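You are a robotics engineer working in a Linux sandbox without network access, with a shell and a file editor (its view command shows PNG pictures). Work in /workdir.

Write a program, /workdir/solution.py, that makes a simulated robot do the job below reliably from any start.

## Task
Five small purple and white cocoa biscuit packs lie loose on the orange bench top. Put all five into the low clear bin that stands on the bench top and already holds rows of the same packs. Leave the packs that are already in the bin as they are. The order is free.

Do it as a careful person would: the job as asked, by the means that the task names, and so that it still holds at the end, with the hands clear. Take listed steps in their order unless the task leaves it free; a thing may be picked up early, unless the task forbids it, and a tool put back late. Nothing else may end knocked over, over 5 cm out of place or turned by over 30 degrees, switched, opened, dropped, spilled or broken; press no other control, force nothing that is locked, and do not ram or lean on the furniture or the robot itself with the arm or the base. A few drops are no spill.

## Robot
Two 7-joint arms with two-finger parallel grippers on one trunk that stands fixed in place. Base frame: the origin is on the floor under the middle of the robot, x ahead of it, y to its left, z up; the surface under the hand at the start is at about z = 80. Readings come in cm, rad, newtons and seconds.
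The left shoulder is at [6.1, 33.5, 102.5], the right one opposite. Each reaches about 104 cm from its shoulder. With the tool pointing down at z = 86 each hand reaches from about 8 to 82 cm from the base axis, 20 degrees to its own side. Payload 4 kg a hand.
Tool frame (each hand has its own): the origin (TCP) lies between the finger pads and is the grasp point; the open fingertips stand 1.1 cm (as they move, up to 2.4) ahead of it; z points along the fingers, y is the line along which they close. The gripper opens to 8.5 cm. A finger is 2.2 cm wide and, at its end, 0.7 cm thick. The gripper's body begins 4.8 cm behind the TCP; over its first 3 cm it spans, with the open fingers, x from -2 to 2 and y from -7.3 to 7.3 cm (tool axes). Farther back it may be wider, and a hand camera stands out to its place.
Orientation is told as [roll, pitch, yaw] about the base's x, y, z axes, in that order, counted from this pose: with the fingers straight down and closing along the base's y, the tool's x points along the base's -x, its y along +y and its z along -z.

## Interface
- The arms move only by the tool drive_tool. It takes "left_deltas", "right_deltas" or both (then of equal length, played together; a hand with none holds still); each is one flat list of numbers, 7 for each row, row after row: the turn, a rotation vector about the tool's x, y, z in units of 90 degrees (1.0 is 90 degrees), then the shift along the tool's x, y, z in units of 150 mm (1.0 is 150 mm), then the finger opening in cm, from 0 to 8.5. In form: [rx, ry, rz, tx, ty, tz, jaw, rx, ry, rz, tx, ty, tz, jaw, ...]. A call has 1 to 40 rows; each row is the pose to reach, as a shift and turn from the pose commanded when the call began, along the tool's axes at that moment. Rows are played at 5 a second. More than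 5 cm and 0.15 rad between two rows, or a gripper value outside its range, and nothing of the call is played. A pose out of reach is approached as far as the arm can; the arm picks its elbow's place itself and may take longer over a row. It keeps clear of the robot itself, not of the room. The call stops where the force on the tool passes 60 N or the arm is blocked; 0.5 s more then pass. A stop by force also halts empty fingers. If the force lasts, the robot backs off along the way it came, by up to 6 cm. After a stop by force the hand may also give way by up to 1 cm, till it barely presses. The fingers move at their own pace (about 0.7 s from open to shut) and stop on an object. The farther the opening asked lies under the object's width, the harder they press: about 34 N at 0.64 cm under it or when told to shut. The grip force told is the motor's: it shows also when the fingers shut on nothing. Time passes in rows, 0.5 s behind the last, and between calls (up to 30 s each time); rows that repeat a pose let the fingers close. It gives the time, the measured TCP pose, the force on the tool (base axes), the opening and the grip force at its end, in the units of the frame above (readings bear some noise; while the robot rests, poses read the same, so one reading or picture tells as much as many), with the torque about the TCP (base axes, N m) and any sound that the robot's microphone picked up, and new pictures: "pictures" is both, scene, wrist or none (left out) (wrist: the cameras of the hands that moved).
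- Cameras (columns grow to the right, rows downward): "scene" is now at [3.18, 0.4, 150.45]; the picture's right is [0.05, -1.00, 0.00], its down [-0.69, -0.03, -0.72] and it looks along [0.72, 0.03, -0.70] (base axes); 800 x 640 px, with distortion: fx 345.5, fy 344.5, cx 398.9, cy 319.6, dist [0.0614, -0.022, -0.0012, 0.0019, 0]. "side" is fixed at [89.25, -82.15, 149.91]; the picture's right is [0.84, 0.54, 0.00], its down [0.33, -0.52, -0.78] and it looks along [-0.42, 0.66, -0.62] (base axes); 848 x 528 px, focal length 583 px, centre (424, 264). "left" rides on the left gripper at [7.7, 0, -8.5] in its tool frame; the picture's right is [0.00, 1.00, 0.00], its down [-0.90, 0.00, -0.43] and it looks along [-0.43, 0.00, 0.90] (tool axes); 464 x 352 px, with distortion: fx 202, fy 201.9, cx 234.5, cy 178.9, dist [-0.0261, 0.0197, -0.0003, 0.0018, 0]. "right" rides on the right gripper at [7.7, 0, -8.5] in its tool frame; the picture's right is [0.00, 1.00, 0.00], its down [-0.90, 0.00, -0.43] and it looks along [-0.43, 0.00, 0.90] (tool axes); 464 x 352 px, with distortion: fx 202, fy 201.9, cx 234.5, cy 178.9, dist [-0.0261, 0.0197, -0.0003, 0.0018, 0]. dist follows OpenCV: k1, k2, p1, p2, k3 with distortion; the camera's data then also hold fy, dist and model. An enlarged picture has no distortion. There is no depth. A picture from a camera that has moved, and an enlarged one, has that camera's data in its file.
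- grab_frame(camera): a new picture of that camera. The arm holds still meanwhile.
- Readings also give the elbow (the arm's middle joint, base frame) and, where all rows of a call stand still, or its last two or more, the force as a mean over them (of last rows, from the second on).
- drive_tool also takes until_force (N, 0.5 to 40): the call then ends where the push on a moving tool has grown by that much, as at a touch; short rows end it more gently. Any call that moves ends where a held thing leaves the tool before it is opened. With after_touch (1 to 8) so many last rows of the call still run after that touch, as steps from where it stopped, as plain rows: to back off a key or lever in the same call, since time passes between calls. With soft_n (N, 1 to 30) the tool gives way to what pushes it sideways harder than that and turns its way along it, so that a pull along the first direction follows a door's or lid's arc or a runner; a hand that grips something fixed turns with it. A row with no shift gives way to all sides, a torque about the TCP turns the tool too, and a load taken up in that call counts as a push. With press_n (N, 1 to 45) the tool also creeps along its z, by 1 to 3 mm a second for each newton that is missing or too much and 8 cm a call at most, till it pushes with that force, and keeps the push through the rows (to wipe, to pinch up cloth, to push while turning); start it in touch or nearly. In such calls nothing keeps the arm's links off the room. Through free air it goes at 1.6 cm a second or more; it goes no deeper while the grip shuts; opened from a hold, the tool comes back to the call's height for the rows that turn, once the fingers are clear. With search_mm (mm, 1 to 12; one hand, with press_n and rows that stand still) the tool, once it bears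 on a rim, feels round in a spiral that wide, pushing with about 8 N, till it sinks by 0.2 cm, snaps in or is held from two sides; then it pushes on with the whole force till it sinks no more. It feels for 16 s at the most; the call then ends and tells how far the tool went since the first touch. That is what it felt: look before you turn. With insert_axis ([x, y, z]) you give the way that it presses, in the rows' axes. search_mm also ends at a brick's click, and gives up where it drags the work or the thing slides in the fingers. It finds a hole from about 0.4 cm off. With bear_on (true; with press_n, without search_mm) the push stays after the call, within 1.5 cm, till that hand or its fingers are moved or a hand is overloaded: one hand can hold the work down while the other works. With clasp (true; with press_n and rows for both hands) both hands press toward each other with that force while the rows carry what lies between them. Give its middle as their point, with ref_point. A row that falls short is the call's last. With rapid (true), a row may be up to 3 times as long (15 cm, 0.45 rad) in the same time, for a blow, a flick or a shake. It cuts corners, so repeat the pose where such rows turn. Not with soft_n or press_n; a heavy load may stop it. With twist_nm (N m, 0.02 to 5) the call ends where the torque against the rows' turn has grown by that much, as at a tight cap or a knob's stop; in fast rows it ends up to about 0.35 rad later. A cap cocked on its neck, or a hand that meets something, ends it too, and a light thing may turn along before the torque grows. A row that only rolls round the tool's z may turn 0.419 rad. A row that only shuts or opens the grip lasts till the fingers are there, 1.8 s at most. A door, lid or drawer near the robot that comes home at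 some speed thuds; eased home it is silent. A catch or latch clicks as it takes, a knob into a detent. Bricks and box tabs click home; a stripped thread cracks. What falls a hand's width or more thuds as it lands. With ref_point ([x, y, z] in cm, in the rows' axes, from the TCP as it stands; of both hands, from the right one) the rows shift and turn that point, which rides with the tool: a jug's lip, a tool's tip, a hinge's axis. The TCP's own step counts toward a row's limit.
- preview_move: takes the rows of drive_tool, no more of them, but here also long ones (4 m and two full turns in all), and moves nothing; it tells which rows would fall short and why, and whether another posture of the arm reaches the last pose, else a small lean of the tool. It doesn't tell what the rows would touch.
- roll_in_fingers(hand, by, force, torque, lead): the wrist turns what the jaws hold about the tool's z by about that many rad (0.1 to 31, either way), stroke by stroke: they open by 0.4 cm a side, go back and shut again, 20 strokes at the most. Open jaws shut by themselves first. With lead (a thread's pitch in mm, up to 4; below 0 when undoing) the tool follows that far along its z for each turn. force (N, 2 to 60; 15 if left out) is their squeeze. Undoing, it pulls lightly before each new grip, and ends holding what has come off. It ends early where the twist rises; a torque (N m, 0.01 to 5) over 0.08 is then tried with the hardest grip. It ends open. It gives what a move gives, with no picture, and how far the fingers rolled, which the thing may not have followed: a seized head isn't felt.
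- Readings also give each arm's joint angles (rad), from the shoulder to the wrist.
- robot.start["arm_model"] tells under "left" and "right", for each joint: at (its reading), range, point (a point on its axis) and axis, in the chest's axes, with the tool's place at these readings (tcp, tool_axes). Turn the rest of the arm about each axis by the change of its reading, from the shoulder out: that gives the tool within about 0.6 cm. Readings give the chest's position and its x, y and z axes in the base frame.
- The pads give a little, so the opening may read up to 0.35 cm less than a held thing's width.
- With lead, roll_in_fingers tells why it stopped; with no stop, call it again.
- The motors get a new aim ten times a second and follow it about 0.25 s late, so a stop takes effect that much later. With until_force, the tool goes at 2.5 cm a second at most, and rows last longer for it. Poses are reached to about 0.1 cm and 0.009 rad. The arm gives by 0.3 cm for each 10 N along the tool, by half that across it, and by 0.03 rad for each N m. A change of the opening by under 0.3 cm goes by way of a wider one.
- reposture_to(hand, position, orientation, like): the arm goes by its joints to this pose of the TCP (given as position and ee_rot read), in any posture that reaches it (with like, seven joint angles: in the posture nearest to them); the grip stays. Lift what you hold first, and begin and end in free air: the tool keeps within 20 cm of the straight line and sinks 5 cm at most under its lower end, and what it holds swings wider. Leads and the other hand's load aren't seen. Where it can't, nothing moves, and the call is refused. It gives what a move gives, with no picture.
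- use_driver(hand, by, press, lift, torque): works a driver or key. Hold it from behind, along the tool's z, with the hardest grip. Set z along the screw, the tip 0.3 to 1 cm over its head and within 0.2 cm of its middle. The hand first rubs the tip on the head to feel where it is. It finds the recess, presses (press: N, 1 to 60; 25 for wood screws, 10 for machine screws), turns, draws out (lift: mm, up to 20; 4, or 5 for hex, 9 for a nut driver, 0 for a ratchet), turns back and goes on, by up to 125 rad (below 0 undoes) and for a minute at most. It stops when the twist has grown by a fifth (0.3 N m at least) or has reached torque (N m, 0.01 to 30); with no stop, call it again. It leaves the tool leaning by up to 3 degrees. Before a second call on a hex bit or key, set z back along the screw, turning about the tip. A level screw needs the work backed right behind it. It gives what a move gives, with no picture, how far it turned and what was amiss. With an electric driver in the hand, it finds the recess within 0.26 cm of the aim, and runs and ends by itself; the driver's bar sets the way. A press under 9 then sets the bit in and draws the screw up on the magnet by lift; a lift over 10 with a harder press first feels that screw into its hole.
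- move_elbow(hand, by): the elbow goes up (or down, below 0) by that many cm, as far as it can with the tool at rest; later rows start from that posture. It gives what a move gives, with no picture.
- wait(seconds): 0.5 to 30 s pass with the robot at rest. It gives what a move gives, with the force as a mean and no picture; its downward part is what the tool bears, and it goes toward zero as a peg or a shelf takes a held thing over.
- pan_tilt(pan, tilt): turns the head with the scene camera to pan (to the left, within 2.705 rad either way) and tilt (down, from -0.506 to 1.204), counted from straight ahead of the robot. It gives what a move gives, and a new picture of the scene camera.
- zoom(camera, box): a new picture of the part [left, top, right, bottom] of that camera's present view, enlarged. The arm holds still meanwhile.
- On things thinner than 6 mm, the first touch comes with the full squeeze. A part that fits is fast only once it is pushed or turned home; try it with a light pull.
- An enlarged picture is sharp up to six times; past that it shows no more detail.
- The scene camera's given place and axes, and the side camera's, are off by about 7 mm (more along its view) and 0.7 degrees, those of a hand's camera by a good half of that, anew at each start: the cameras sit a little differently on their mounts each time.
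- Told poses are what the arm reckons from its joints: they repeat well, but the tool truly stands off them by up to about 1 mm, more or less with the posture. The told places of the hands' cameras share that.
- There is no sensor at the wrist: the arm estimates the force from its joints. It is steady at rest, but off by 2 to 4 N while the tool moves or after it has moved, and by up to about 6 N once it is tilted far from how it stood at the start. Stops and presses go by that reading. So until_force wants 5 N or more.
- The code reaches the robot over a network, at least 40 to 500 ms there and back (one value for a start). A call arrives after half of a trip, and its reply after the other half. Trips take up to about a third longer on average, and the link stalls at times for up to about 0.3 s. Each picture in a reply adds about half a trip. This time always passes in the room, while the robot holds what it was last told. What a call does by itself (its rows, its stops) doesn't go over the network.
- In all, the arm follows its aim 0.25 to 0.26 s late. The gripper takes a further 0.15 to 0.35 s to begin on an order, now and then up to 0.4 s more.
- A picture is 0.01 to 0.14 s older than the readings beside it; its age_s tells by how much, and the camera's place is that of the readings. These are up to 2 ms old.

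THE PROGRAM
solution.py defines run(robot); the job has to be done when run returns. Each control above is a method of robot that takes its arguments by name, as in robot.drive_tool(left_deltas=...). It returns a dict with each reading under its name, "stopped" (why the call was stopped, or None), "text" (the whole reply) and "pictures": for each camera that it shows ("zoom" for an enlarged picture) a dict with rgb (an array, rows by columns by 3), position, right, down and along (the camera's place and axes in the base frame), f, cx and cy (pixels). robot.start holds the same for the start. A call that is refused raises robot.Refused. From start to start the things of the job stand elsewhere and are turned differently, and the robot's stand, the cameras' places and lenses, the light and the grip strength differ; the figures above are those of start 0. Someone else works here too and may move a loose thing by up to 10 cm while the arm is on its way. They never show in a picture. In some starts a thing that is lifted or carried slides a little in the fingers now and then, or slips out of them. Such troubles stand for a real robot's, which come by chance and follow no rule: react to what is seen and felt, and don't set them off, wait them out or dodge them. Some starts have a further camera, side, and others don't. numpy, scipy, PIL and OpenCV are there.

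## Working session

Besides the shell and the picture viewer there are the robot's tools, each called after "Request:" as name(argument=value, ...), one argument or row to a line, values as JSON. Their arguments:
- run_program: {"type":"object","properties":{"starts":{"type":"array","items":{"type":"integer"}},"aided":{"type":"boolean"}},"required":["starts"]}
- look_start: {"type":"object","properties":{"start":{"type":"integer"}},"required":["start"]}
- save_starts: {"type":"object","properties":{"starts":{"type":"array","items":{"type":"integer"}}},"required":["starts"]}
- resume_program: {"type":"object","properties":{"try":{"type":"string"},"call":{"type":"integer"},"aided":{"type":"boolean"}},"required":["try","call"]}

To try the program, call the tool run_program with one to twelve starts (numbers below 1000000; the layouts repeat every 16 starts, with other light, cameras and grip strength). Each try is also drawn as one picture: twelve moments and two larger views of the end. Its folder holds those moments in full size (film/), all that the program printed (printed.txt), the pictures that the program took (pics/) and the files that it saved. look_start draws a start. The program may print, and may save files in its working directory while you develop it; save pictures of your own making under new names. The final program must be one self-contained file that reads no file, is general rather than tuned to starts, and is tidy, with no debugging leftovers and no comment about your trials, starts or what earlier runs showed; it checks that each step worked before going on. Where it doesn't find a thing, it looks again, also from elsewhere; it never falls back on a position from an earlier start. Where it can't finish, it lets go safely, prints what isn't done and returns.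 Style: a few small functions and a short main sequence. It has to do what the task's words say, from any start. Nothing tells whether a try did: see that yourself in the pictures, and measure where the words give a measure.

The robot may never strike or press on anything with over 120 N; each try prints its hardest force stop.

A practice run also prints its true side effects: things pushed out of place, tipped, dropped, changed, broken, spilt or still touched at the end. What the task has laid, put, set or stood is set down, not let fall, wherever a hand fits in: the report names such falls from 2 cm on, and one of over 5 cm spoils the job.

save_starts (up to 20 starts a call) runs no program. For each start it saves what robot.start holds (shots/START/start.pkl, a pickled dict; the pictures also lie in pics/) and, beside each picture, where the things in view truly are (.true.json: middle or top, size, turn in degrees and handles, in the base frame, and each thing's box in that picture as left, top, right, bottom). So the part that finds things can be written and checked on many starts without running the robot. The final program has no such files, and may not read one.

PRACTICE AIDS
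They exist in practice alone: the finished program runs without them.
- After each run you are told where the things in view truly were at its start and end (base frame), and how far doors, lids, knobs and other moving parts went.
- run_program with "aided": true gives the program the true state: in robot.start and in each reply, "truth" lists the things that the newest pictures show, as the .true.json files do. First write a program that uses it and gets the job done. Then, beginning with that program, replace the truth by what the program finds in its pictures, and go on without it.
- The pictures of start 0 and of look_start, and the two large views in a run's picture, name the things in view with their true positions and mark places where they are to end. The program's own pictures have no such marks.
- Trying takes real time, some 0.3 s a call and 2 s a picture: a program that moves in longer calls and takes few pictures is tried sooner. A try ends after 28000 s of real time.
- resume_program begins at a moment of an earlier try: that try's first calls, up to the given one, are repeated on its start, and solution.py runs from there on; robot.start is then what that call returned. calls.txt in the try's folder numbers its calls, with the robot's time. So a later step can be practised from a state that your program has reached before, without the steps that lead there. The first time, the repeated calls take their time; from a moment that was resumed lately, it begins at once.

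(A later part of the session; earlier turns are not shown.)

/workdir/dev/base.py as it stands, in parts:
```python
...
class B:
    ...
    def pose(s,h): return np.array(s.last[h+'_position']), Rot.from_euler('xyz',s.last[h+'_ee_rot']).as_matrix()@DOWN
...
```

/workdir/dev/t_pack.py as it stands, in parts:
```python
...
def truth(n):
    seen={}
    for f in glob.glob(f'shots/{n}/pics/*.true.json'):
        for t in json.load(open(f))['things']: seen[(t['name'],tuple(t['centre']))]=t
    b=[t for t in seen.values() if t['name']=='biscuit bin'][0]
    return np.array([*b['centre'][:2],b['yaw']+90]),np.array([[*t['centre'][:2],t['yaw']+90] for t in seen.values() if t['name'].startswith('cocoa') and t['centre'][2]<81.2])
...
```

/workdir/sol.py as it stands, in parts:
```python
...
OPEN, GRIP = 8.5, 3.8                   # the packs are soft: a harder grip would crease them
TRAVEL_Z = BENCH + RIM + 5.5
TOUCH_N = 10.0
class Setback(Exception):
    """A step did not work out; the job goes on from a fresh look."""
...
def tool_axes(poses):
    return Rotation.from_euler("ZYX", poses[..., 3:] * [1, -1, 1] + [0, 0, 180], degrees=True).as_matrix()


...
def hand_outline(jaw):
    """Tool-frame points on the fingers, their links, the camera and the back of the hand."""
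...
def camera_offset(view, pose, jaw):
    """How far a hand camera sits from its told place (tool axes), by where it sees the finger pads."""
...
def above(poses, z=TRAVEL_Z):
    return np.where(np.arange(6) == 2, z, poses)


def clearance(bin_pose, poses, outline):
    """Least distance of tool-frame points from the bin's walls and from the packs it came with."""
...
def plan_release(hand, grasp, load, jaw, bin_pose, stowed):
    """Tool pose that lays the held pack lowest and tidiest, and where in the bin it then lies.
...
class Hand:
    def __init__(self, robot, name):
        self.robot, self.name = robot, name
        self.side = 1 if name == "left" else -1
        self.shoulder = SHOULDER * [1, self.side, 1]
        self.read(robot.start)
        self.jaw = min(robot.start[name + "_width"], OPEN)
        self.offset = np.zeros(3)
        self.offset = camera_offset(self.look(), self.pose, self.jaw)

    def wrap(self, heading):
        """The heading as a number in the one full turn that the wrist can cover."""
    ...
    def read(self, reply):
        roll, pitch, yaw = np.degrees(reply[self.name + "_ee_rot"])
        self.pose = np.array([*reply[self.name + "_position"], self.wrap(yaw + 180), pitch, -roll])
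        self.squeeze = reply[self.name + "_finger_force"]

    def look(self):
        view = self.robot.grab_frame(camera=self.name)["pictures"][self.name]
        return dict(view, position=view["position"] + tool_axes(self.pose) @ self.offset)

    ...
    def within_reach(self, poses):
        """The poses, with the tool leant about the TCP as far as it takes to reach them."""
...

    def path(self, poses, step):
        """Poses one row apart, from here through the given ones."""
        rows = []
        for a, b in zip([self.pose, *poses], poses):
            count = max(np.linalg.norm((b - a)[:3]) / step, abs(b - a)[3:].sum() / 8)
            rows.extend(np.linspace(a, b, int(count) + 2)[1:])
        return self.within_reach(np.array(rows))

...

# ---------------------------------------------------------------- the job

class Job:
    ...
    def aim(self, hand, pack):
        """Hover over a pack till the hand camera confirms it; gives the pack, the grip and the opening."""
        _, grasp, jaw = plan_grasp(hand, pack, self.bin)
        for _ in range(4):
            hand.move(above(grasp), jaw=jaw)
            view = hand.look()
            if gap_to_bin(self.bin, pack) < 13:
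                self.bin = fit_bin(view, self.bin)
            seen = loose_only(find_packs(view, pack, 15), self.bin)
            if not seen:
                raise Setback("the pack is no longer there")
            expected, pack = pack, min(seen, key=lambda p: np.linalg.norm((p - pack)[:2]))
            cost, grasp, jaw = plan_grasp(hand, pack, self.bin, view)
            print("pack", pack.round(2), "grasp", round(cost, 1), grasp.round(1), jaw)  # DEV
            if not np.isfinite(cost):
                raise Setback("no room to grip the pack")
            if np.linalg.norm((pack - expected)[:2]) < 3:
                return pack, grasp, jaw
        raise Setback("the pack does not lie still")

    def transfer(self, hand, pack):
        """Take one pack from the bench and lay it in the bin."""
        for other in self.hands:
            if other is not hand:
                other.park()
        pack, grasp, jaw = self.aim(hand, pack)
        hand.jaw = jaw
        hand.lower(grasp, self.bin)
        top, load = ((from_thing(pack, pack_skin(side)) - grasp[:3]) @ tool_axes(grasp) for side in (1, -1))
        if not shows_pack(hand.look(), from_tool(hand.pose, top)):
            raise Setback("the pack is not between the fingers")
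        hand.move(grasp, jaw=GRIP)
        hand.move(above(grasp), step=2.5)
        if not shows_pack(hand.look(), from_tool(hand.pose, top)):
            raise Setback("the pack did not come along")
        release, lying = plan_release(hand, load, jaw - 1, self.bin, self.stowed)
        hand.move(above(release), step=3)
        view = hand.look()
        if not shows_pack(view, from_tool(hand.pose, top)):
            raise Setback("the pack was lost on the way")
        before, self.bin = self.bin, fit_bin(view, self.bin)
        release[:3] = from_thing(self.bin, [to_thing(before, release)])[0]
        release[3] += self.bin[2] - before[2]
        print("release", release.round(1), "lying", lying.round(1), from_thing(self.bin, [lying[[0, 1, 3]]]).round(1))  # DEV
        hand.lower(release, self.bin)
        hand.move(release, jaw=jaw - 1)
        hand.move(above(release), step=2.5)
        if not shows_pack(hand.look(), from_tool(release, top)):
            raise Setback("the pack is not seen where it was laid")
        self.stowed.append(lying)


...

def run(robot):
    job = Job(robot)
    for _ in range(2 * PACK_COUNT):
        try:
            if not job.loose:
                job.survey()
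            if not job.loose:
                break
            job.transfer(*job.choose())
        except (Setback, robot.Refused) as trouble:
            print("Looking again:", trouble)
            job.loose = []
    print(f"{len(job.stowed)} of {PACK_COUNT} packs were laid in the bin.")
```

```bash
cd /workdir && cat dev/t_plan.py dev/t_rand.py dev/t_pack.py dev/mont.py; python3 - <<'E'
import pickle,numpy as np
L=pickle.load(open('runs/003_start0/log.pkl','rb'))
for t,r in L:
    if 'left_position' in r:
        h='right' if t is None or t[0] in 'eg' else 'left'
        print(t, r['clock'], r[h+'_position'], r[h+'_ee_rot'], r[h+'_width'], r[h+'_finger_force'], r[h+'_wrist_force'], list(r['pictures']))
print(L[7][1].keys())
E
```

```text
import sys,time; sys.path[:0]=['.','dev']
import numpy as np, cv2, sol
from sol import *
from t_pack import truth
from mont import mont
def mk(name):
    h=Hand.__new__(Hand); h.name=name; h.side=1 if name=='left' else -1; h.shoulder=SHOULDER*[1,h.side,1]; return h
def sim(b,P,verbose=False):
    j=Job.__new__(Job); j.hands=[mk('left'),mk('right')]; j.bin=b; j.loose=list(P); j.stowed=[]; out=[]
    while j.loose:
        try:
            h,p=j.choose(); c,g,jaw=plan_grasp(h,p,b); h.pose=g
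            load=(from_thing(p,pack_skin(-1))-g[:3])@tool_axes(g)
            t=time.time(); r,ly=plan_release(h,g,load,jaw-1,b,j.stowed); j.stowed.append(ly)
            cg=clearance(b,g,hand_outline(jaw)); cr=clearance(b,r,hand_outline(jaw-1))
            out.append((jaw,cg,cr,ly[3]))
            if verbose: print('  ',h.name[0],p.round(),'c%.1f'%c,g.round(1),jaw,'clr %.1f'%cg,'->',r[2:].round(1),ly.round(1),'clr %.1f'%cr,'%.1fs'%(time.time()-t))
        except Setback as e:
            print('   FAIL',e,b.round(),np.round(j.loose) if 'remaining' in str(e) else (h.name,g.round()))
            if 'remaining' in str(e): break
    im=np.zeros((200,260,3),np.uint8); f=lambda u,v:np.int32(np.stack([130+np.array(v)*10,196-np.array(u)*10],-1))
    cv2.polylines(im,[f([3.5,19.2,19.2,3.5],[-11.85,-11.85,11.85,11.85])],True,(255,255,255))
    for k,ly in enumerate(j.stowed):
        q=from_thing(ly,[(3.8,2.9,0),(3.8,-2.9,0),(-3.8,-2.9,0),(-3.8,2.9,0)]); cv2.polylines(im,[f(q[:,0],q[:,1])],True,(0,255,0) if ly[3]<2 else (0,128,255)); cv2.putText(im,str(k),tuple(f(ly[0],ly[1]).tolist()),0,.5,(255,255,255))
    return im,out
if __name__=='__main__':
    ims=[]
    for n in range(16):
        b,P=truth(n); print(n,b); ims.append(sim(b,P,True)[0])
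    cv2.imwrite('v/a.png',mont(ims,4,1,list(range(16))))
import sys; sys.path[:0]=['.','dev']
from t_plan import *
rng=np.random.default_rng(int(sys.argv[1])); O=[]; ims=[]
def rect(t,h): return from_thing(t,line(*[(h[0]*a,h[1]*b,0) for a,b in ((1,1),(1,-1),(-1,-1),(-1,1),(1,1))],step=.5))
for n in range(int(sys.argv[2])):
    d=rng.choice([0,5,10])
    while 1:
        b=np.array([rng.uniform(52,78),rng.uniform(-16,6),rng.uniform(-180,180) if rng.random()<.6 else rng.normal(0,20)]); r=rect(b,BIN)
        if r[:,0].min()>33+d and r[:,0].max()<90+d: break
    P=[]
    while len(P)<5:
        p=np.array([rng.uniform(42+d,86),rng.uniform(10,46) if len(P)<3 else rng.uniform(-56,-18),rng.uniform(0,180)]); r=rect(p,PACK)
        if gap_to_bin(b,r).min()>1.2 and all(beyond(PACK,*to_thing(q,r)[:2]).min()>1 for q in P): P.append(p)
    im,o=sim(b,P); O+=o; ims.append(im)
O=np.array(O); print(len(O),'of',5*len(ims),'end grips',(O[:,0]>8).sum(),'grasp clr',np.sort(O[:,1])[:10].round(1),'rel clr',np.sort(O[:,2])[:10].round(1),'rest',np.sort(O[:,3])[-10:].round(1))
cv2.imwrite('v/b.png',mont(ims[:30],6,.8))
import sys,pickle,glob,os,json,time; sys.path.insert(0,'dev')
from see import *; from mont import mont
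DOWN=np.diag([-1.,1,-1])
def truth(n):
    seen={}
    for f in glob.glob(f'shots/{n}/pics/*.true.json'):
        for t in json.load(open(f))['things']: seen[(t['name'],tuple(t['centre']))]=t
    b=[t for t in seen.values() if t['name']=='biscuit bin'][0]
    return np.array([*b['centre'][:2],b['yaw']+90]),np.array([[*t['centre'][:2],t['yaw']+90] for t in seen.values() if t['name'].startswith('cocoa') and t['centre'][2]<81.2])
if __name__=='__main__':
  ims=[]
  for n in (2,4,10,22,28,9):
    s=pickle.load(open(f'shots/{n}/start.pkl','rb'))
    v=s['pictures']['left']; pa,pu=colours(v); ims+=[v['rgb'][...,::-1],np.uint8(pa*255),np.uint8(pu*255)]
  cv2.imwrite('v/a.png',mont([i[80:300] for i in ims],3))
import sys,cv2,numpy as np
def mont(ims,cols,scale=1,labels=None):
    h=max(i.shape[0] for i in ims); w=max(i.shape[1] for i in ims)
    rows=-(-len(ims)//cols); o=np.zeros((rows*h,cols*w,3),np.uint8)
    for k,i in enumerate(ims):
        y,x=k//cols*h,k%cols*w; o[y:y+i.shape[0],x:x+i.shape[1]]=i if i.ndim==3 else i[...,None]
    o=cv2.resize(o,None,fx=scale,fy=scale,interpolation=cv2.INTER_AREA if scale<1 else cv2.INTER_CUBIC)
    if labels:
        for k,l in enumerate(labels): cv2.putText(o,str(l),(int(k%cols*w*scale)+3,int(k//cols*h*scale)+14),0,.45,(0,255,0),1)
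    return o
if __name__=='__main__':
    cv2.imwrite(sys.argv[1],mont([cv2.imread(f) for f in sys.argv[4:]],int(sys.argv[2]),float(sys.argv[3]),[f.split('/')[-1] for f in sys.argv[4:]]))
None 3.7 [43.79, -14.2, 110.6] [0.002, 0.0, -0.002] 8.51 0.1 [0.2, 1.2, -0.9] []
None 7.6 [55.05, -38.05, 100.09] [-0.005, 0.002, -2.093] 8.51 0.1 [1.2, 2.2, 0.2] []
None 11.4 [54.98, -38.01, 99.99] [-0.006, 0.647, 2.224] 8.51 0.2 [-1.8, 2.2, -0.3] []
None 13.5 [54.98, -37.96, 100.01] [0.005, 0.642, 2.234] 7.23 0.1 [-0.9, 2.2, -0.6] []
None 15.5 [54.98, -37.98, 100.0] [-0.003, 0.647, 2.229] 5.84 0.1 [0.1, 2.5, -0.5] []
None 17.5 [54.99, -37.98, 99.99] [0.007, 0.642, 2.234] 3.84 0.2 [-0.2, 1.9, -0.4] []
None 19.5 [55.02, -38.03, 99.96] [-0.004, 0.647, 2.229] 0.0 24.7 [-3.6, 3.1, 0.7] []
None 23.1 [55.03, -38.0, 100.01] [0.648, -0.002, -2.475] 5.89 0.1 [-1.1, 1.1, 0.5] []
e_hover 25.5 [54.19, -43.98, 91.93] [-0.004, 0.004, -2.396] 8.51 0.0 [1.0, 0.3, -0.3] ['right']
e_down 27.9 [54.34, -44.17, 82.24] [0.0, -0.002, -2.391] 8.51 0.1 [-0.6, 1.5, 1.0] ['right']
e7.0 29.7 [54.32, -44.09, 82.35] [0.0, -0.002, -2.391] 7.04 0.1 [0.0, 1.3, -1.1] []
e6.5 31.4 [54.24, -44.09, 82.22] [0.0, -0.002, -2.391] 6.24 0.2 [0.2, 0.7, -1.2] []
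e6.0 33.2 [54.33, -44.07, 82.31] [0.0, -0.002, -2.391] 5.95 0.4 [-1.3, 1.5, 0.1] []
e5.5 34.4 [54.29, -44.19, 82.32] [-0.007, 0.004, -2.391] 5.36 0.0 [-1.3, 1.5, -0.8] []
e5.0 35.6 [54.27, -44.06, 82.3] [0.005, 0.006, -2.391] 4.88 1.3 [-1.6, -0.6, -0.8] []
e4.5 37.3 [54.3, -44.06, 82.32] [0.0, -0.002, -2.391] 4.32 0.7 [-1.2, 0.5, -0.4] []
e_lift 38.5 [54.31, -44.13, 87.95] [0.0, -0.002, -2.391] 4.32 0.8 [0.0, 1.5, -1.3] ['right']
None 40.8 [54.3, -44.14, 82.64] [-0.002, -0.002, -2.391] 4.32 0.8 [0.0, 2.4, -0.3] []
None 42.2 [54.31, -44.02, 82.63] [0.0, -0.002, -2.391] 8.0 0.0 [-1.2, 1.9, 0.0] []
e_up 44.0 [54.28, -44.14, 94.99] [0.004, 0.002, -2.391] 8.51 0.0 [0.2, 0.6, 0.2] ['right']
t_hover 47.4 [69.56, 20.08, 92.22] [0.0, 0.525, -3.138] 8.51 0.0 [0.5, -0.3, -2.2] ['left']
t_down 49.7 [69.39, 19.97, 82.57] [-0.002, 0.527, 3.142] 7.33 0.1 [1.1, -1.6, -2.0] []
t_grip 51.1 [69.38, 19.98, 82.59] [-0.002, 0.527, 3.142] 4.03 0.7 [0.9, -1.3, -1.5] []
t_lift 52.3 [69.41, 19.99, 90.01] [0.0, 0.516, 3.133] 4.03 0.6 [-0.5, -0.2, -1.1] ['left']
None 54.8 [54.21, -44.18, 94.93] [0.004, 0.0, -2.391] 8.51 0.2 [-0.2, 0.0, -0.3] []
None 56.2 [54.21, -44.18, 94.93] [0.004, 0.0, -2.391] 8.51 0.0 [-1.5, -1.0, -0.9] []
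t_up 57.8 [69.34, 19.95, 95.07] [-0.002, 0.525, 3.14] 6.05 0.1 [0.8, -1.3, -2.5] ['left']
None 59.6 [54.21, -44.17, 94.94] [0.004, 0.0, -2.391] 8.51 0.1 [-1.2, 1.7, -1.0] []
None 61.8 [54.22, -44.18, 94.93] [0.004, 0.0, -2.391] 8.51 0.0 [-1.7, -1.1, 1.2] []
j4.5 63.2 [61.0, 30.01, 82.56] [0.004, -0.004, -3.138] 4.56 0.5 [0.4, 0.0, 0.6] []
j4.1 65.1 [61.01, 29.91, 82.54] [-0.004, 0.0, 3.136] 3.97 0.6 [1.0, 0.7, 0.3] []
j3.7 66.5 [60.91, 30.06, 82.53] [0.004, 0.002, -3.141] 3.6 1.3 [0.6, 0.1, -0.1] []
j3.3 68.0 [61.04, 29.98, 82.46] [0.004, 0.0, -3.141] 3.23 1.4 [-1.0, -0.5, 0.1] []
j2.8 69.9 [61.06, 30.01, 82.53] [-0.005, 0.0, -3.142] 2.75 1.0 [-1.4, 0.7, 0.6] []
j2.0 71.8 [61.0, 29.99, 82.48] [-0.005, 0.002, -3.142] 1.84 3.5 [-0.2, -0.4, 1.4] []
j0.0 73.7 [61.03, 29.98, 82.84] [0.0, 0.0, 3.142] 0.77 20.1 [0.0, 0.7, 5.1] []
hard 74.8 [61.11, 30.0, 82.67] [0.0, 0.0, 3.142] 0.8 20.9 [0.1, 0.2, 8.9] ['left']
None 78.8 [54.21, -44.18, 94.93] [0.004, 0.0, -2.391] 8.51 0.1 [0.4, 2.5, 1.2] []
hard_up 80.2 [60.98, 30.0, 92.07] [-0.002, 0.002, 3.14] 8.51 0.1 [0.3, -0.1, -0.5] ['left']
dict_keys(['stopped', 'text', '2.49 times; it has an f, cx and cy of its own', 'truth', 'pictures', 'pose'])
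```

```bash
cd /workdir && cp sol.py dev/sol_v0.py && python3 - <<'E'
s=open('sol.py').read()
a=s.index("    def path(self, poses, step):"); b=s.index("# ---------------------------------------------------------------- the job")
s=s[:a]+'''    def path(self, start, goal, step):
        """Poses one row apart on the straight way from start to goal."""
        way = self.within_reach(np.linspace(start, goal, 1000))
        change = abs(np.diff(way, axis=0))
        rows = np.cumsum(np.maximum(np.linalg.norm(change[:, :3], axis=1) / step, change[:, 3:].sum(1) / 7.5))
        return way[1 + np.searchsorted(rows, np.linspace(0, rows[-1], int(rows[-1]) + 2)[1:])]

    def drive(self, deltas, **options):
        rows = np.c_[deltas, np.full(len(deltas), self.jaw)]
        reply = self.robot.drive_tool(**{self.name + "_deltas": rows.ravel().tolist()}, **options)
        self.read(reply)
        print(f"  {reply['clock']:.1f}", self.name, self.pose.round(2), reply[self.name + "_width"], self.squeeze, reply[self.name + "_wrist_force"], reply["stopped"])  # DEV
        return reply["stopped"]

    def move(self, *goals, step=3.5, **options):
        """Drive through the poses; raises Setback unless the tool arrives."""
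        path = np.vstack([self.path(a, b, step) for a, b in zip([self.goal, *goals], goals)])
        for rows in np.array_split(path, len(path) // 40 + 1):
            axes = tool_axes(self.pose)
            turns = Rotation.from_matrix(axes.T @ tool_axes(rows)).as_rotvec() / (np.pi / 2)
            stopped = self.drive(np.c_[turns, (rows[:, :3] - self.pose[:3]) @ axes / 15], **options)
            miss = abs(self.pose - rows[-1])
            if miss[:3].max() > 0.8 or miss[3:].max() > 4:
                self.goal = self.pose
                raise Setback(f"the {self.name} hand did not arrive ({stopped or 'out of reach'})")
        self.goal = goals[-1]

    def set_jaw(self, jaw):
        self.jaw = jaw
        self.drive(np.zeros((1, 6)))

    def lower(self, pose, bin_pose):
        """Come straight down on a pose, slowly and by feel wherever something is near."""
        near_bin = clearance(bin_pose, pose, hand_outline(self.jaw)) < 2.5
        self.move(above(pose), above(pose, pose[2] + (11 if near_bin else 4)), step=2.5)
        self.move(pose, step=0.5, until_force=TOUCH_N)

    def rise(self):
        if self.goal[2] < TRAVEL_Z:
            self.move(above(self.goal), step=2.5)

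    def park(self):
        """Go where the head sees past the arm."""
        rest = np.array([30, 55 * self.side, 110, 0, 0, 0], float)
        if abs(self.pose - rest).max() > 2:
            self.rise()
            self.move(rest)


'''+s[b:]
s=s.replace('''        self.read(robot.start)
        self.jaw =''','''        self.read(robot.start)
        self.goal = self.pose
        self.jaw =''')
s=s.replace("            hand.move(above(grasp), jaw=jaw)\n","            hand.jaw = jaw\n            hand.move(above(grasp))\n")
s=s.replace('''        hand.move(grasp, jaw=GRIP)
        hand.move(above(grasp), step=2.5)
''','''        hand.set_jaw(GRIP)
        hand.rise()
''')
s=s.replace("plan_release(hand, load, jaw - 1,","plan_release(hand, grasp, load, jaw - 1,")
s=s.replace('''        hand.move(release, jaw=jaw - 1)
        hand.move(above(release), step=2.5)
''','''        hand.set_jaw(jaw - 1)
        hand.rise()
''')
s=s.replace('''        self.offset = camera_offset(self.look(), self.pose, self.jaw)
''','''        self.offset = camera_offset(self.look(), self.pose, self.jaw)
        print("offset", name, self.offset.round(3).tolist())  # DEV
''')
open('sol.py','w').write(s)
E
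cat > dev/fake.py <<'E'
# kinematics-only stand-in: checks row limits and conventions, with perception replaced by truth
import sys; sys.path[:0]=['.','dev']
import numpy as np, pickle, sol
from scipy.spatial.transform import Rotation as Rot
from t_pack import truth
DOWN=np.diag([-1.,1,-1])
class Fake:
    class Refused(Exception): pass
    def __init__(s,n):
        s.start=pickle.load(open(f'shots/{n}/start.pkl','rb')); s.t=0; s.calls=0
        s.P={h:(np.array(s.start[h+'_position']),Rot.from_euler('xyz',s.start[h+'_ee_rot']).as_matrix()@DOWN) for h in('left','right')}; s.w={'left':8.5,'right':8.5}
    def reply(s):
        r={'clock':s.t,'stopped':None,'pictures':s.start['pictures']}; s.calls+=1
        for h,(p,R) in s.P.items():
            r[h+'_position']=list(p+np.random.normal(0,.05,3)); r[h+'_ee_rot']=list(Rot.from_matrix(R@DOWN).as_euler('xyz')+np.random.normal(0,.003,3)); r[h+'_width']=s.w[h]; r[h+'_finger_force']=1.0; r[h+'_wrist_force']=[0,0,0]
        return r
    def drive_tool(s,left_deltas=None,right_deltas=None,**k):
        for h,d in(('left',left_deltas),('right',right_deltas)):
            if d is None: continue
            d=np.array(d).reshape(-1,7); assert len(d)<=40
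            q=Rot.from_rotvec(np.vstack([np.zeros(3),d[:,:3]])*np.pi/2); t=np.vstack([np.zeros(3),d[:,3:6]])*15
            assert (q[:-1].inv()*q[1:]).magnitude().max()<.15,(q[:-1].inv()*q[1:]).magnitude(); assert np.linalg.norm(np.diff(t,axis=0),axis=1).max()<5
            p,R=s.P[h]; s.P[h]=(p+R@t[-1],R@q[-1].as_matrix()); s.w[h]=d[-1,6]; s.t+=len(d)/5+.8
        return s.reply()
    def grab_frame(s,camera): s.t+=.4; return s.reply()
    def pan_tilt(s,**k): s.t+=1; return s.reply()
    def zoom(s,**k): s.t+=.4; return {'pictures':{'zoom':s.start['pictures']['scene']}}
if __name__=='__main__':
  import io,contextlib
  for n in range(16):
    b,P=truth(n); left=[np.r_[p,1] for p in P]; f=Fake(n)
    sol.camera_offset=lambda *a:np.zeros(3); sol.guess_bin=lambda v:b; sol.fit_bin=lambda v,p:b; sol.shows_pack=lambda *a:True
    sol.clutter=lambda v:np.zeros((10,10))
    sol.find_packs=lambda v,m,r:[p for p in left if abs(p[:2]-m[:2]).max()<r]
    old=sol.Job.transfer
    def tr(j,h,p): old(j,h,p); left[:]=[q for q in left if q is not p]
    sol.Job.transfer=tr; o=io.StringIO()
    with contextlib.redirect_stdout(o): sol.run(f)
    sol.Job.transfer=old; print(n,round(f.t),f.calls,[l for l in o.getvalue().split('\n') if 'Look' in l or 'laid' in l])
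E
python3 - <<'E'
import sys; sys.path.insert(0,'/workdir')
import numpy as np, sol
from scipy.spatial.transform import Rotation as Rot
e=np.array([.3,.5,2.0]); h=sol.Hand.__new__(sol.Hand); h.name='left'; h.side=1
h.read({'left_ee_rot':e,'left_position':[1,2,3],'left_finger_force':0}); print(h.pose, abs(sol.tool_axes(h.pose)-Rot.from_euler('xyz',e).as_matrix()@np.diag([-1,1,-1])).max())
E
time python3 dev/fake.py
```

```text
[  1.           2.           3.         -65.40844097  28.64788976
 -17.18873385] 2.220446049250313e-16
0 162 83 ['5 of 5 packs were laid in the bin.']
1 155 83 ['5 of 5 packs were laid in the bin.']
2 166 83 ['5 of 5 packs were laid in the bin.']
3 159 83 ['5 of 5 packs were laid in the bin.']
4 165 83 ['5 of 5 packs were laid in the bin.']
5 160 83 ['5 of 5 packs were laid in the bin.']
6 161 83 ['5 of 5 packs were laid in the bin.']
7 158 83 ['5 of 5 packs were laid in the bin.']
8 156 83 ['5 of 5 packs were laid in the bin.']
9 158 83 ['5 of 5 packs were laid in the bin.']
10 167 83 ['5 of 5 packs were laid in the bin.']
11 160 83 ['5 of 5 packs were laid in the bin.']
12 155 83 ['5 of 5 packs were laid in the bin.']
13 157 83 ['5 of 5 packs were laid in the bin.']
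14 167 83 ['5 of 5 packs were laid in the bin.']
15 160 83 ['5 of 5 packs were laid in the bin.']
real	1m44.232s
user	1m42.981s
sys	0m1.380s
```

```bash
cd /workdir && ls runs/003_start0/pics | head -8; cat runs/003_start0/pics/$(ls runs/003_start0/pics | grep json | sed -n 12p); python3 - <<'E'
s=open('sol.py').read()
s=s.replace('''def run(robot):
''','''def run(robot):
    robot = Spy(robot)  # DEV
''')
open('sol.py','w').write(s)
E
cat > dev/spy.py <<'E'


class Spy:
    def __init__(s, robot):
        import pickle
        s.r = robot; s.start = robot.start; s.Refused = robot.Refused; s.f = open('log.pkl', 'wb'); s.n = 0
        pickle.dump(('start', {}, dict(robot.start)), s.f)
    def __getattr__(s, k):
        import pickle
        def call(**kw):
            r = getattr(s.r, k)(**kw); s.n += 1
            if k != 'drive_tool': print('  #%d' % s.n, k, kw)
            pickle.dump((k, kw, r), s.f); s.f.flush()
            return r
        return call
E
cat > dev/mk.sh <<'E'
#!/bin/sh
cd /workdir
if [ "$1" = final ]; then grep -v '# DEV' sol.py > solution.py; else cat sol.py dev/spy.py > solution.py; fi
python3 -c "import solution"
E
chmod +x dev/mk.sh; dev/mk.sh
```

```text
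000_left.json
000_left.png
000_right.json
000_right.png
000_scene.json
000_scene.png
000_side.json
000_side.png
{"position": [59.95, -38.85, 90.66], "right": [0.6804, -0.7329, 0.0013], "down": [-0.6616, -0.6135, 0.431], "along": [-0.3151, -0.2941, -0.9024], "f": 202.0, "cx": 234.5, "cy": 178.9, "fy": 201.9, "dist": [-0.0261, 0.0197, -0.0003, 0.0018, 0], "model": "radial", "age_s": 0.023}
```

Request:
run_program(
  starts=[0,2],
  aided=true,
)

```text
start 0: the program ran to its end; ended at 231 s after 108 calls; force stops 0; side effects: none; picture: runs/005_start0/film.png
truly, at the start (base frame, cm): cocoa biscuit pack middle [70.1, -37.9, 81.0], turned -66.0 degrees; biscuit bin middle [63.1, -8.8, 85.7], turned -123.0 degrees; cocoa biscuit pack middle [70.0, 20.0, 81.0], turned -90.0 degrees; cocoa biscuit pack middle [61.0, 30.0, 81.0], turned -90.0 degrees; cocoa biscuit pack middle [45.3, 37.5, 81.0], turned -49.0 degrees; cocoa biscuit pack middle [54.3, -44.1, 81.0], turned 43.0 degrees; cocoa biscuit pack middle [47.1, -7.7, 82.7], turned 147.0 degrees; cocoa biscuit pack middle [49.3, -9.1, 82.7], turned 147.0 degrees; cocoa biscuit pack middle [44.8, -6.2, 82.7], turned 147.0 degrees; cocoa biscuit pack middle [51.6, -10.6, 82.7], turned 147.0 degrees; cocoa biscuit pack middle [53.9, -12.1, 82.6], turned 147.0 degrees; cocoa biscuit pack middle [56.4, -13.7, 82.3], turned 147.0 degrees; cocoa biscuit pack middle [51.3, -1.2, 82.7], turned 147.0 degrees; cocoa biscuit pack middle [53.5, -2.7, 82.7], turned 147.0 degrees; cocoa biscuit pack middle [49.1, 0.3, 82.7], turned 147.0 degrees; cocoa biscuit pack middle [55.8, -4.1, 82.7], turned 147.0 degrees
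truly, at the end (base frame, cm): cocoa biscuit pack middle [74.0, -7.2, 81.4]; biscuit bin middle [63.1, -8.8, 85.7], turned -123.0 degrees; cocoa biscuit pack middle [77.9, -14.3, 81.5]; cocoa biscuit pack middle [69.3, -13.2, 81.4]; cocoa biscuit pack middle [74.0, -20.0, 81.4]; cocoa biscuit pack middle [66.3, -19.1, 81.4]
truly, parts that move: left bench drawer slides from 0 (shut) to 380 (open) mm: 0 at the start, 0 to 0 on the way, 0 at the end; scan key slides from 0 (shut) to 2 (open) mm: -0 at the start, -0 to -0 on the way, -0 at the end; right bench drawer slides from 0 (shut) to 380 (open) mm: 0 at the start, 0 to 0 on the way, 0 at the end
4.46 -8.36 96.92 41.69 15.99 13.41] 3.71 0.7 [1.2, -0.1, 0.1] None
  #81 grab_frame {'camera': 'right'}
shows 0.86
bin [ 62.84  -8.63 -33.2 ] 0.271
release [74.1 -8.3 83.6 41.8 15.  14. ] lying [ 8.9  7.  76.2  1.4] [[74.1 -7.6 81.4]]
  178.8 right [74.12 -8.32 94.72 41.8  15.13 14.32] 3.71 1.2 [-0.1, 0.3, -0.7] None
  184.2 right [74.11 -8.25 83.56 41.92 14.78 13.98] 3.71 0.4 [-0.5, 0.6, 1.8] None
  185.8 right [74.1  -8.25 83.65 41.92 14.78 13.98] 6.4 0.0 [-0.2, -1.5, -0.1] None
  187.9 right [74.1  -8.25 96.88 41.4  15.18 13.52] 6.4 0.0 [1.2, 0.0, -0.3] None
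  #86 grab_frame {'camera': 'right'}
shows 0.89
  192.9 right [ 54.33 -43.09  96.79 -47.88   5.1    0.52] 7.39 0.1 [1.2, 1.2, -1.7] None
  #88 grab_frame {'camera': 'right'}
pack [ 54.36 -44.   132.     0.56] grasp 0.0 [ 54.3 -43.9  82.5 -48.    5.    0. ] 7.4
  196.4 right [ 54.31 -43.83  86.58 -48.28   4.81   0.11] 7.39 0.1 [0.5, 0.3, -1.1] None
  199.0 right [ 54.27 -43.93  82.47 -47.7    5.1   -0.29] 7.39 0.1 [0.2, 0.9, 2.2] None
  #91 grab_frame {'camera': 'right'}
shows 0.74
  201.3 right [ 54.29 -43.95  82.54 -47.7    5.1   -0.17] 3.84 1.1 [-0.1, 1.2, 1.6] None
  203.3 right [ 54.26 -43.87  96.96 -47.7    5.21  -0.17] 3.84 0.6 [-0.1, 0.2, 0.5] None
  #94 grab_frame {'camera': 'right'}
shows 0.86
  209.1 right [ 67.11 -19.36  97.04  71.6   -2.18  10.03] 3.84 0.3 [1.1, -0.3, 1.2] None
  #96 grab_frame {'camera': 'right'}
shows 0.94
bin [ 62.98  -8.36 -33.  ] 0.132
release [ 67.1 -19.   83.5  72.   -5.   14. ] lying [  8.9  -7.  -73.8   1.4] [[ 66.6 -19.1  81.4]]
  211.0 right [ 67.13 -19.07  94.6   71.88  -3.78  11.12] 3.84 0.3 [-0.1, 0.8, -0.8] None
  216.5 right [ 67.13 -19.08  83.54  72.11  -4.7   13.69] 3.84 0.6 [-1.1, 0.5, 0.3] None
  218.1 right [ 67.11 -18.98  83.55  72.11  -4.7   13.92] 6.43 0.0 [-1.8, 0.9, -0.4] None
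  220.2 right [ 67.18 -19.08  96.93  71.83  -2.41   9.68] 6.43 0.0 [-1.5, 1.7, -1.2] None
  #101 grab_frame {'camera': 'right'}
shows 0.91
  224.9 right [ 3.0000e+01 -5.4970e+01  1.1014e+02  9.0000e-02 -2.3000e-01 -0.0000e+00] 6.43 0.1 [0.1, 0.9, -0.6] None
  #103 pan_tilt {'pan': 0.0, 'tilt': 0.85}
  #104 zoom {'camera': 'scene', 'box': [156, 198, 643, 473]}
  #105 zoom {'camera': 'scene', 'box': [310, 229, 570, 408]}
bin [ 62.68  -7.73 -31.7 ] 0.323
  #106 zoom {'camera': 'scene', 'box': [0, 205, 369, 448]}
  #107 zoom {'camera': 'scene', 'box': [199, 207, 599, 446]}
  #108 zoom {'camera': 'scene', 'box': [428, 204, 800, 449]}
loose []
5 of 5 packs were laid in the bin.

start 2: the program ran to its end; ended at 20 s after 13 calls; force stops 0; side effects: none; picture: runs/005_start2/film.png
truly, at the start (base frame, cm): cocoa biscuit pack middle [77.7, -24.0, 81.0], turned -18.0 degrees; biscuit bin middle [56.4, 3.7, 85.7], turned 176.0 degrees; cocoa biscuit pack middle [75.0, 20.0, 81.0], turned -90.0 degrees; cocoa biscuit pack middle [66.0, 30.0, 81.0], turned -90.0 degrees; cocoa biscuit pack middle [69.5, 40.6, 81.0], turned 97.0 degrees; cocoa biscuit pack middle [77.2, -41.4, 81.0], turned -89.0 degrees; cocoa biscuit pack middle [49.9, 20.9, 82.7], turned 86.0 degrees; cocoa biscuit pack middle [49.6, 18.3, 82.7], turned 86.0 degrees; cocoa biscuit pack middle [49.5, 15.6, 82.7], turned 86.0 degrees; cocoa biscuit pack middle [49.3, 12.9, 82.7], turned 86.0 degrees; cocoa biscuit pack middle [49.0, 10.2, 82.6], turned 86.0 degrees; cocoa biscuit pack middle [48.9, 7.3, 82.3], turned 86.0 degrees; cocoa biscuit pack middle [57.4, 17.7, 82.7], turned 86.0 degrees; cocoa biscuit pack middle [57.7, 20.3, 82.7], turned 86.0 degrees; cocoa biscuit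 pack middle [57.2, 15.0, 82.7], turned 86.0 degrees; cocoa biscuit pack middle [57.1, 12.4, 82.7], turned 86.0 degrees
truly, at the end (base frame, cm): cocoa biscuit pack middle [77.7, -24.0, 81.0], turned -18.0 degrees; biscuit bin middle [56.4, 3.7, 85.7], turned 176.0 degrees; cocoa biscuit pack middle [75.0, 20.0, 81.0], turned -90.0 degrees; cocoa biscuit pack middle [66.0, 30.0, 81.0], turned -90.0 degrees; cocoa biscuit pack middle [69.5, 40.6, 81.0], turned 97.0 degrees; cocoa biscuit pack middle [77.2, -41.4, 81.0], turned -89.0 degrees
  #1 grab_frame {'camera': 'left'}
offset left [0.038, -0.089, -0.712]
  #2 grab_frame {'camera': 'right'}
offset right [0.402, 0.15, -1.337]
  6.3 left [ 30.01  55.07 110.02   0.21   0.    -0.29] 8.51 0.0 [-0.5, 0.3, -1.5] None
  12.6 right [ 3.1190e+01 -5.5120e+01  1.1242e+02  7.9680e+01 -1.1000e-01 -2.3000e-01] 8.51 0.0 [-0.7, 0.4, 1.3] None
Looking again: the right hand did not arrive (out of reach)
  13.4 right [ 3.1190e+01 -5.5120e+01  1.1243e+02  7.9160e+01 -1.1000e-01 -1.7000e-01] 8.51 0.0 [-0.5, 0.6, 1.3] None
Looking again: the right hand did not arrive (out of reach)
  14.3 right [ 3.1090e+01 -5.5130e+01  1.1232e+02  7.8700e+01 -1.1000e-01 -2.3000e-01] 8.51 0.0 [-0.1, 0.8, 1.5] None
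Looking again: the right hand did not arrive (out of reach)
  15.1 right [ 3.1020e+01 -5.5140e+01  1.1231e+02  7.8700e+01 -1.1000e-01 -2.3000e-01] 8.51 0.2 [0.3, 0.9, 1.6] None
Looking again: the right hand did not arrive (out of reach)
  15.9 right [ 3.090e+01 -5.515e+01  1.122e+02  7.819e+01 -6.000e-02 -2.300e-01] 8.51 0.1 [0.1, 0.7, 0.9] None
Looking again: the right hand did not arrive (out of reach)
  16.7 right [ 30.88 -55.14 112.12  77.67  -0.63  -0.29] 8.51 0.0 [0.1, 0.5, 0.3] None
Looking again: the right hand did not arrive (out of reach)
  17.5 right [ 30.77 -55.13 112.15  77.67  -0.63  -0.29] 8.51 0.0 [0.0, 0.4, 0.2] None
Looking again: the right hand did not arrive (out of reach)
  18.3 right [ 30.79 -55.13 112.02  77.21  -0.57  -0.29] 8.51 0.1 [0.2, 0.2, 0.1] None
Looking again: the right hand did not arrive (out of reach)
  19.1 right [ 30.67 -55.13 111.91  76.7   -0.63  -0.4 ] 8.51 0.1 [0.4, 0.1, 0.2] None
Looking again: the right hand did not arrive (out of reach)
  19.9 right [ 30.57 -55.24 111.92  76.7   -0.57  -0.29] 8.51 0.0 [0.5, 0.6, 0.3] None
Looking again: the right hand did not arrive (out of reach)
0 of 5 packs were laid in the bin.
```

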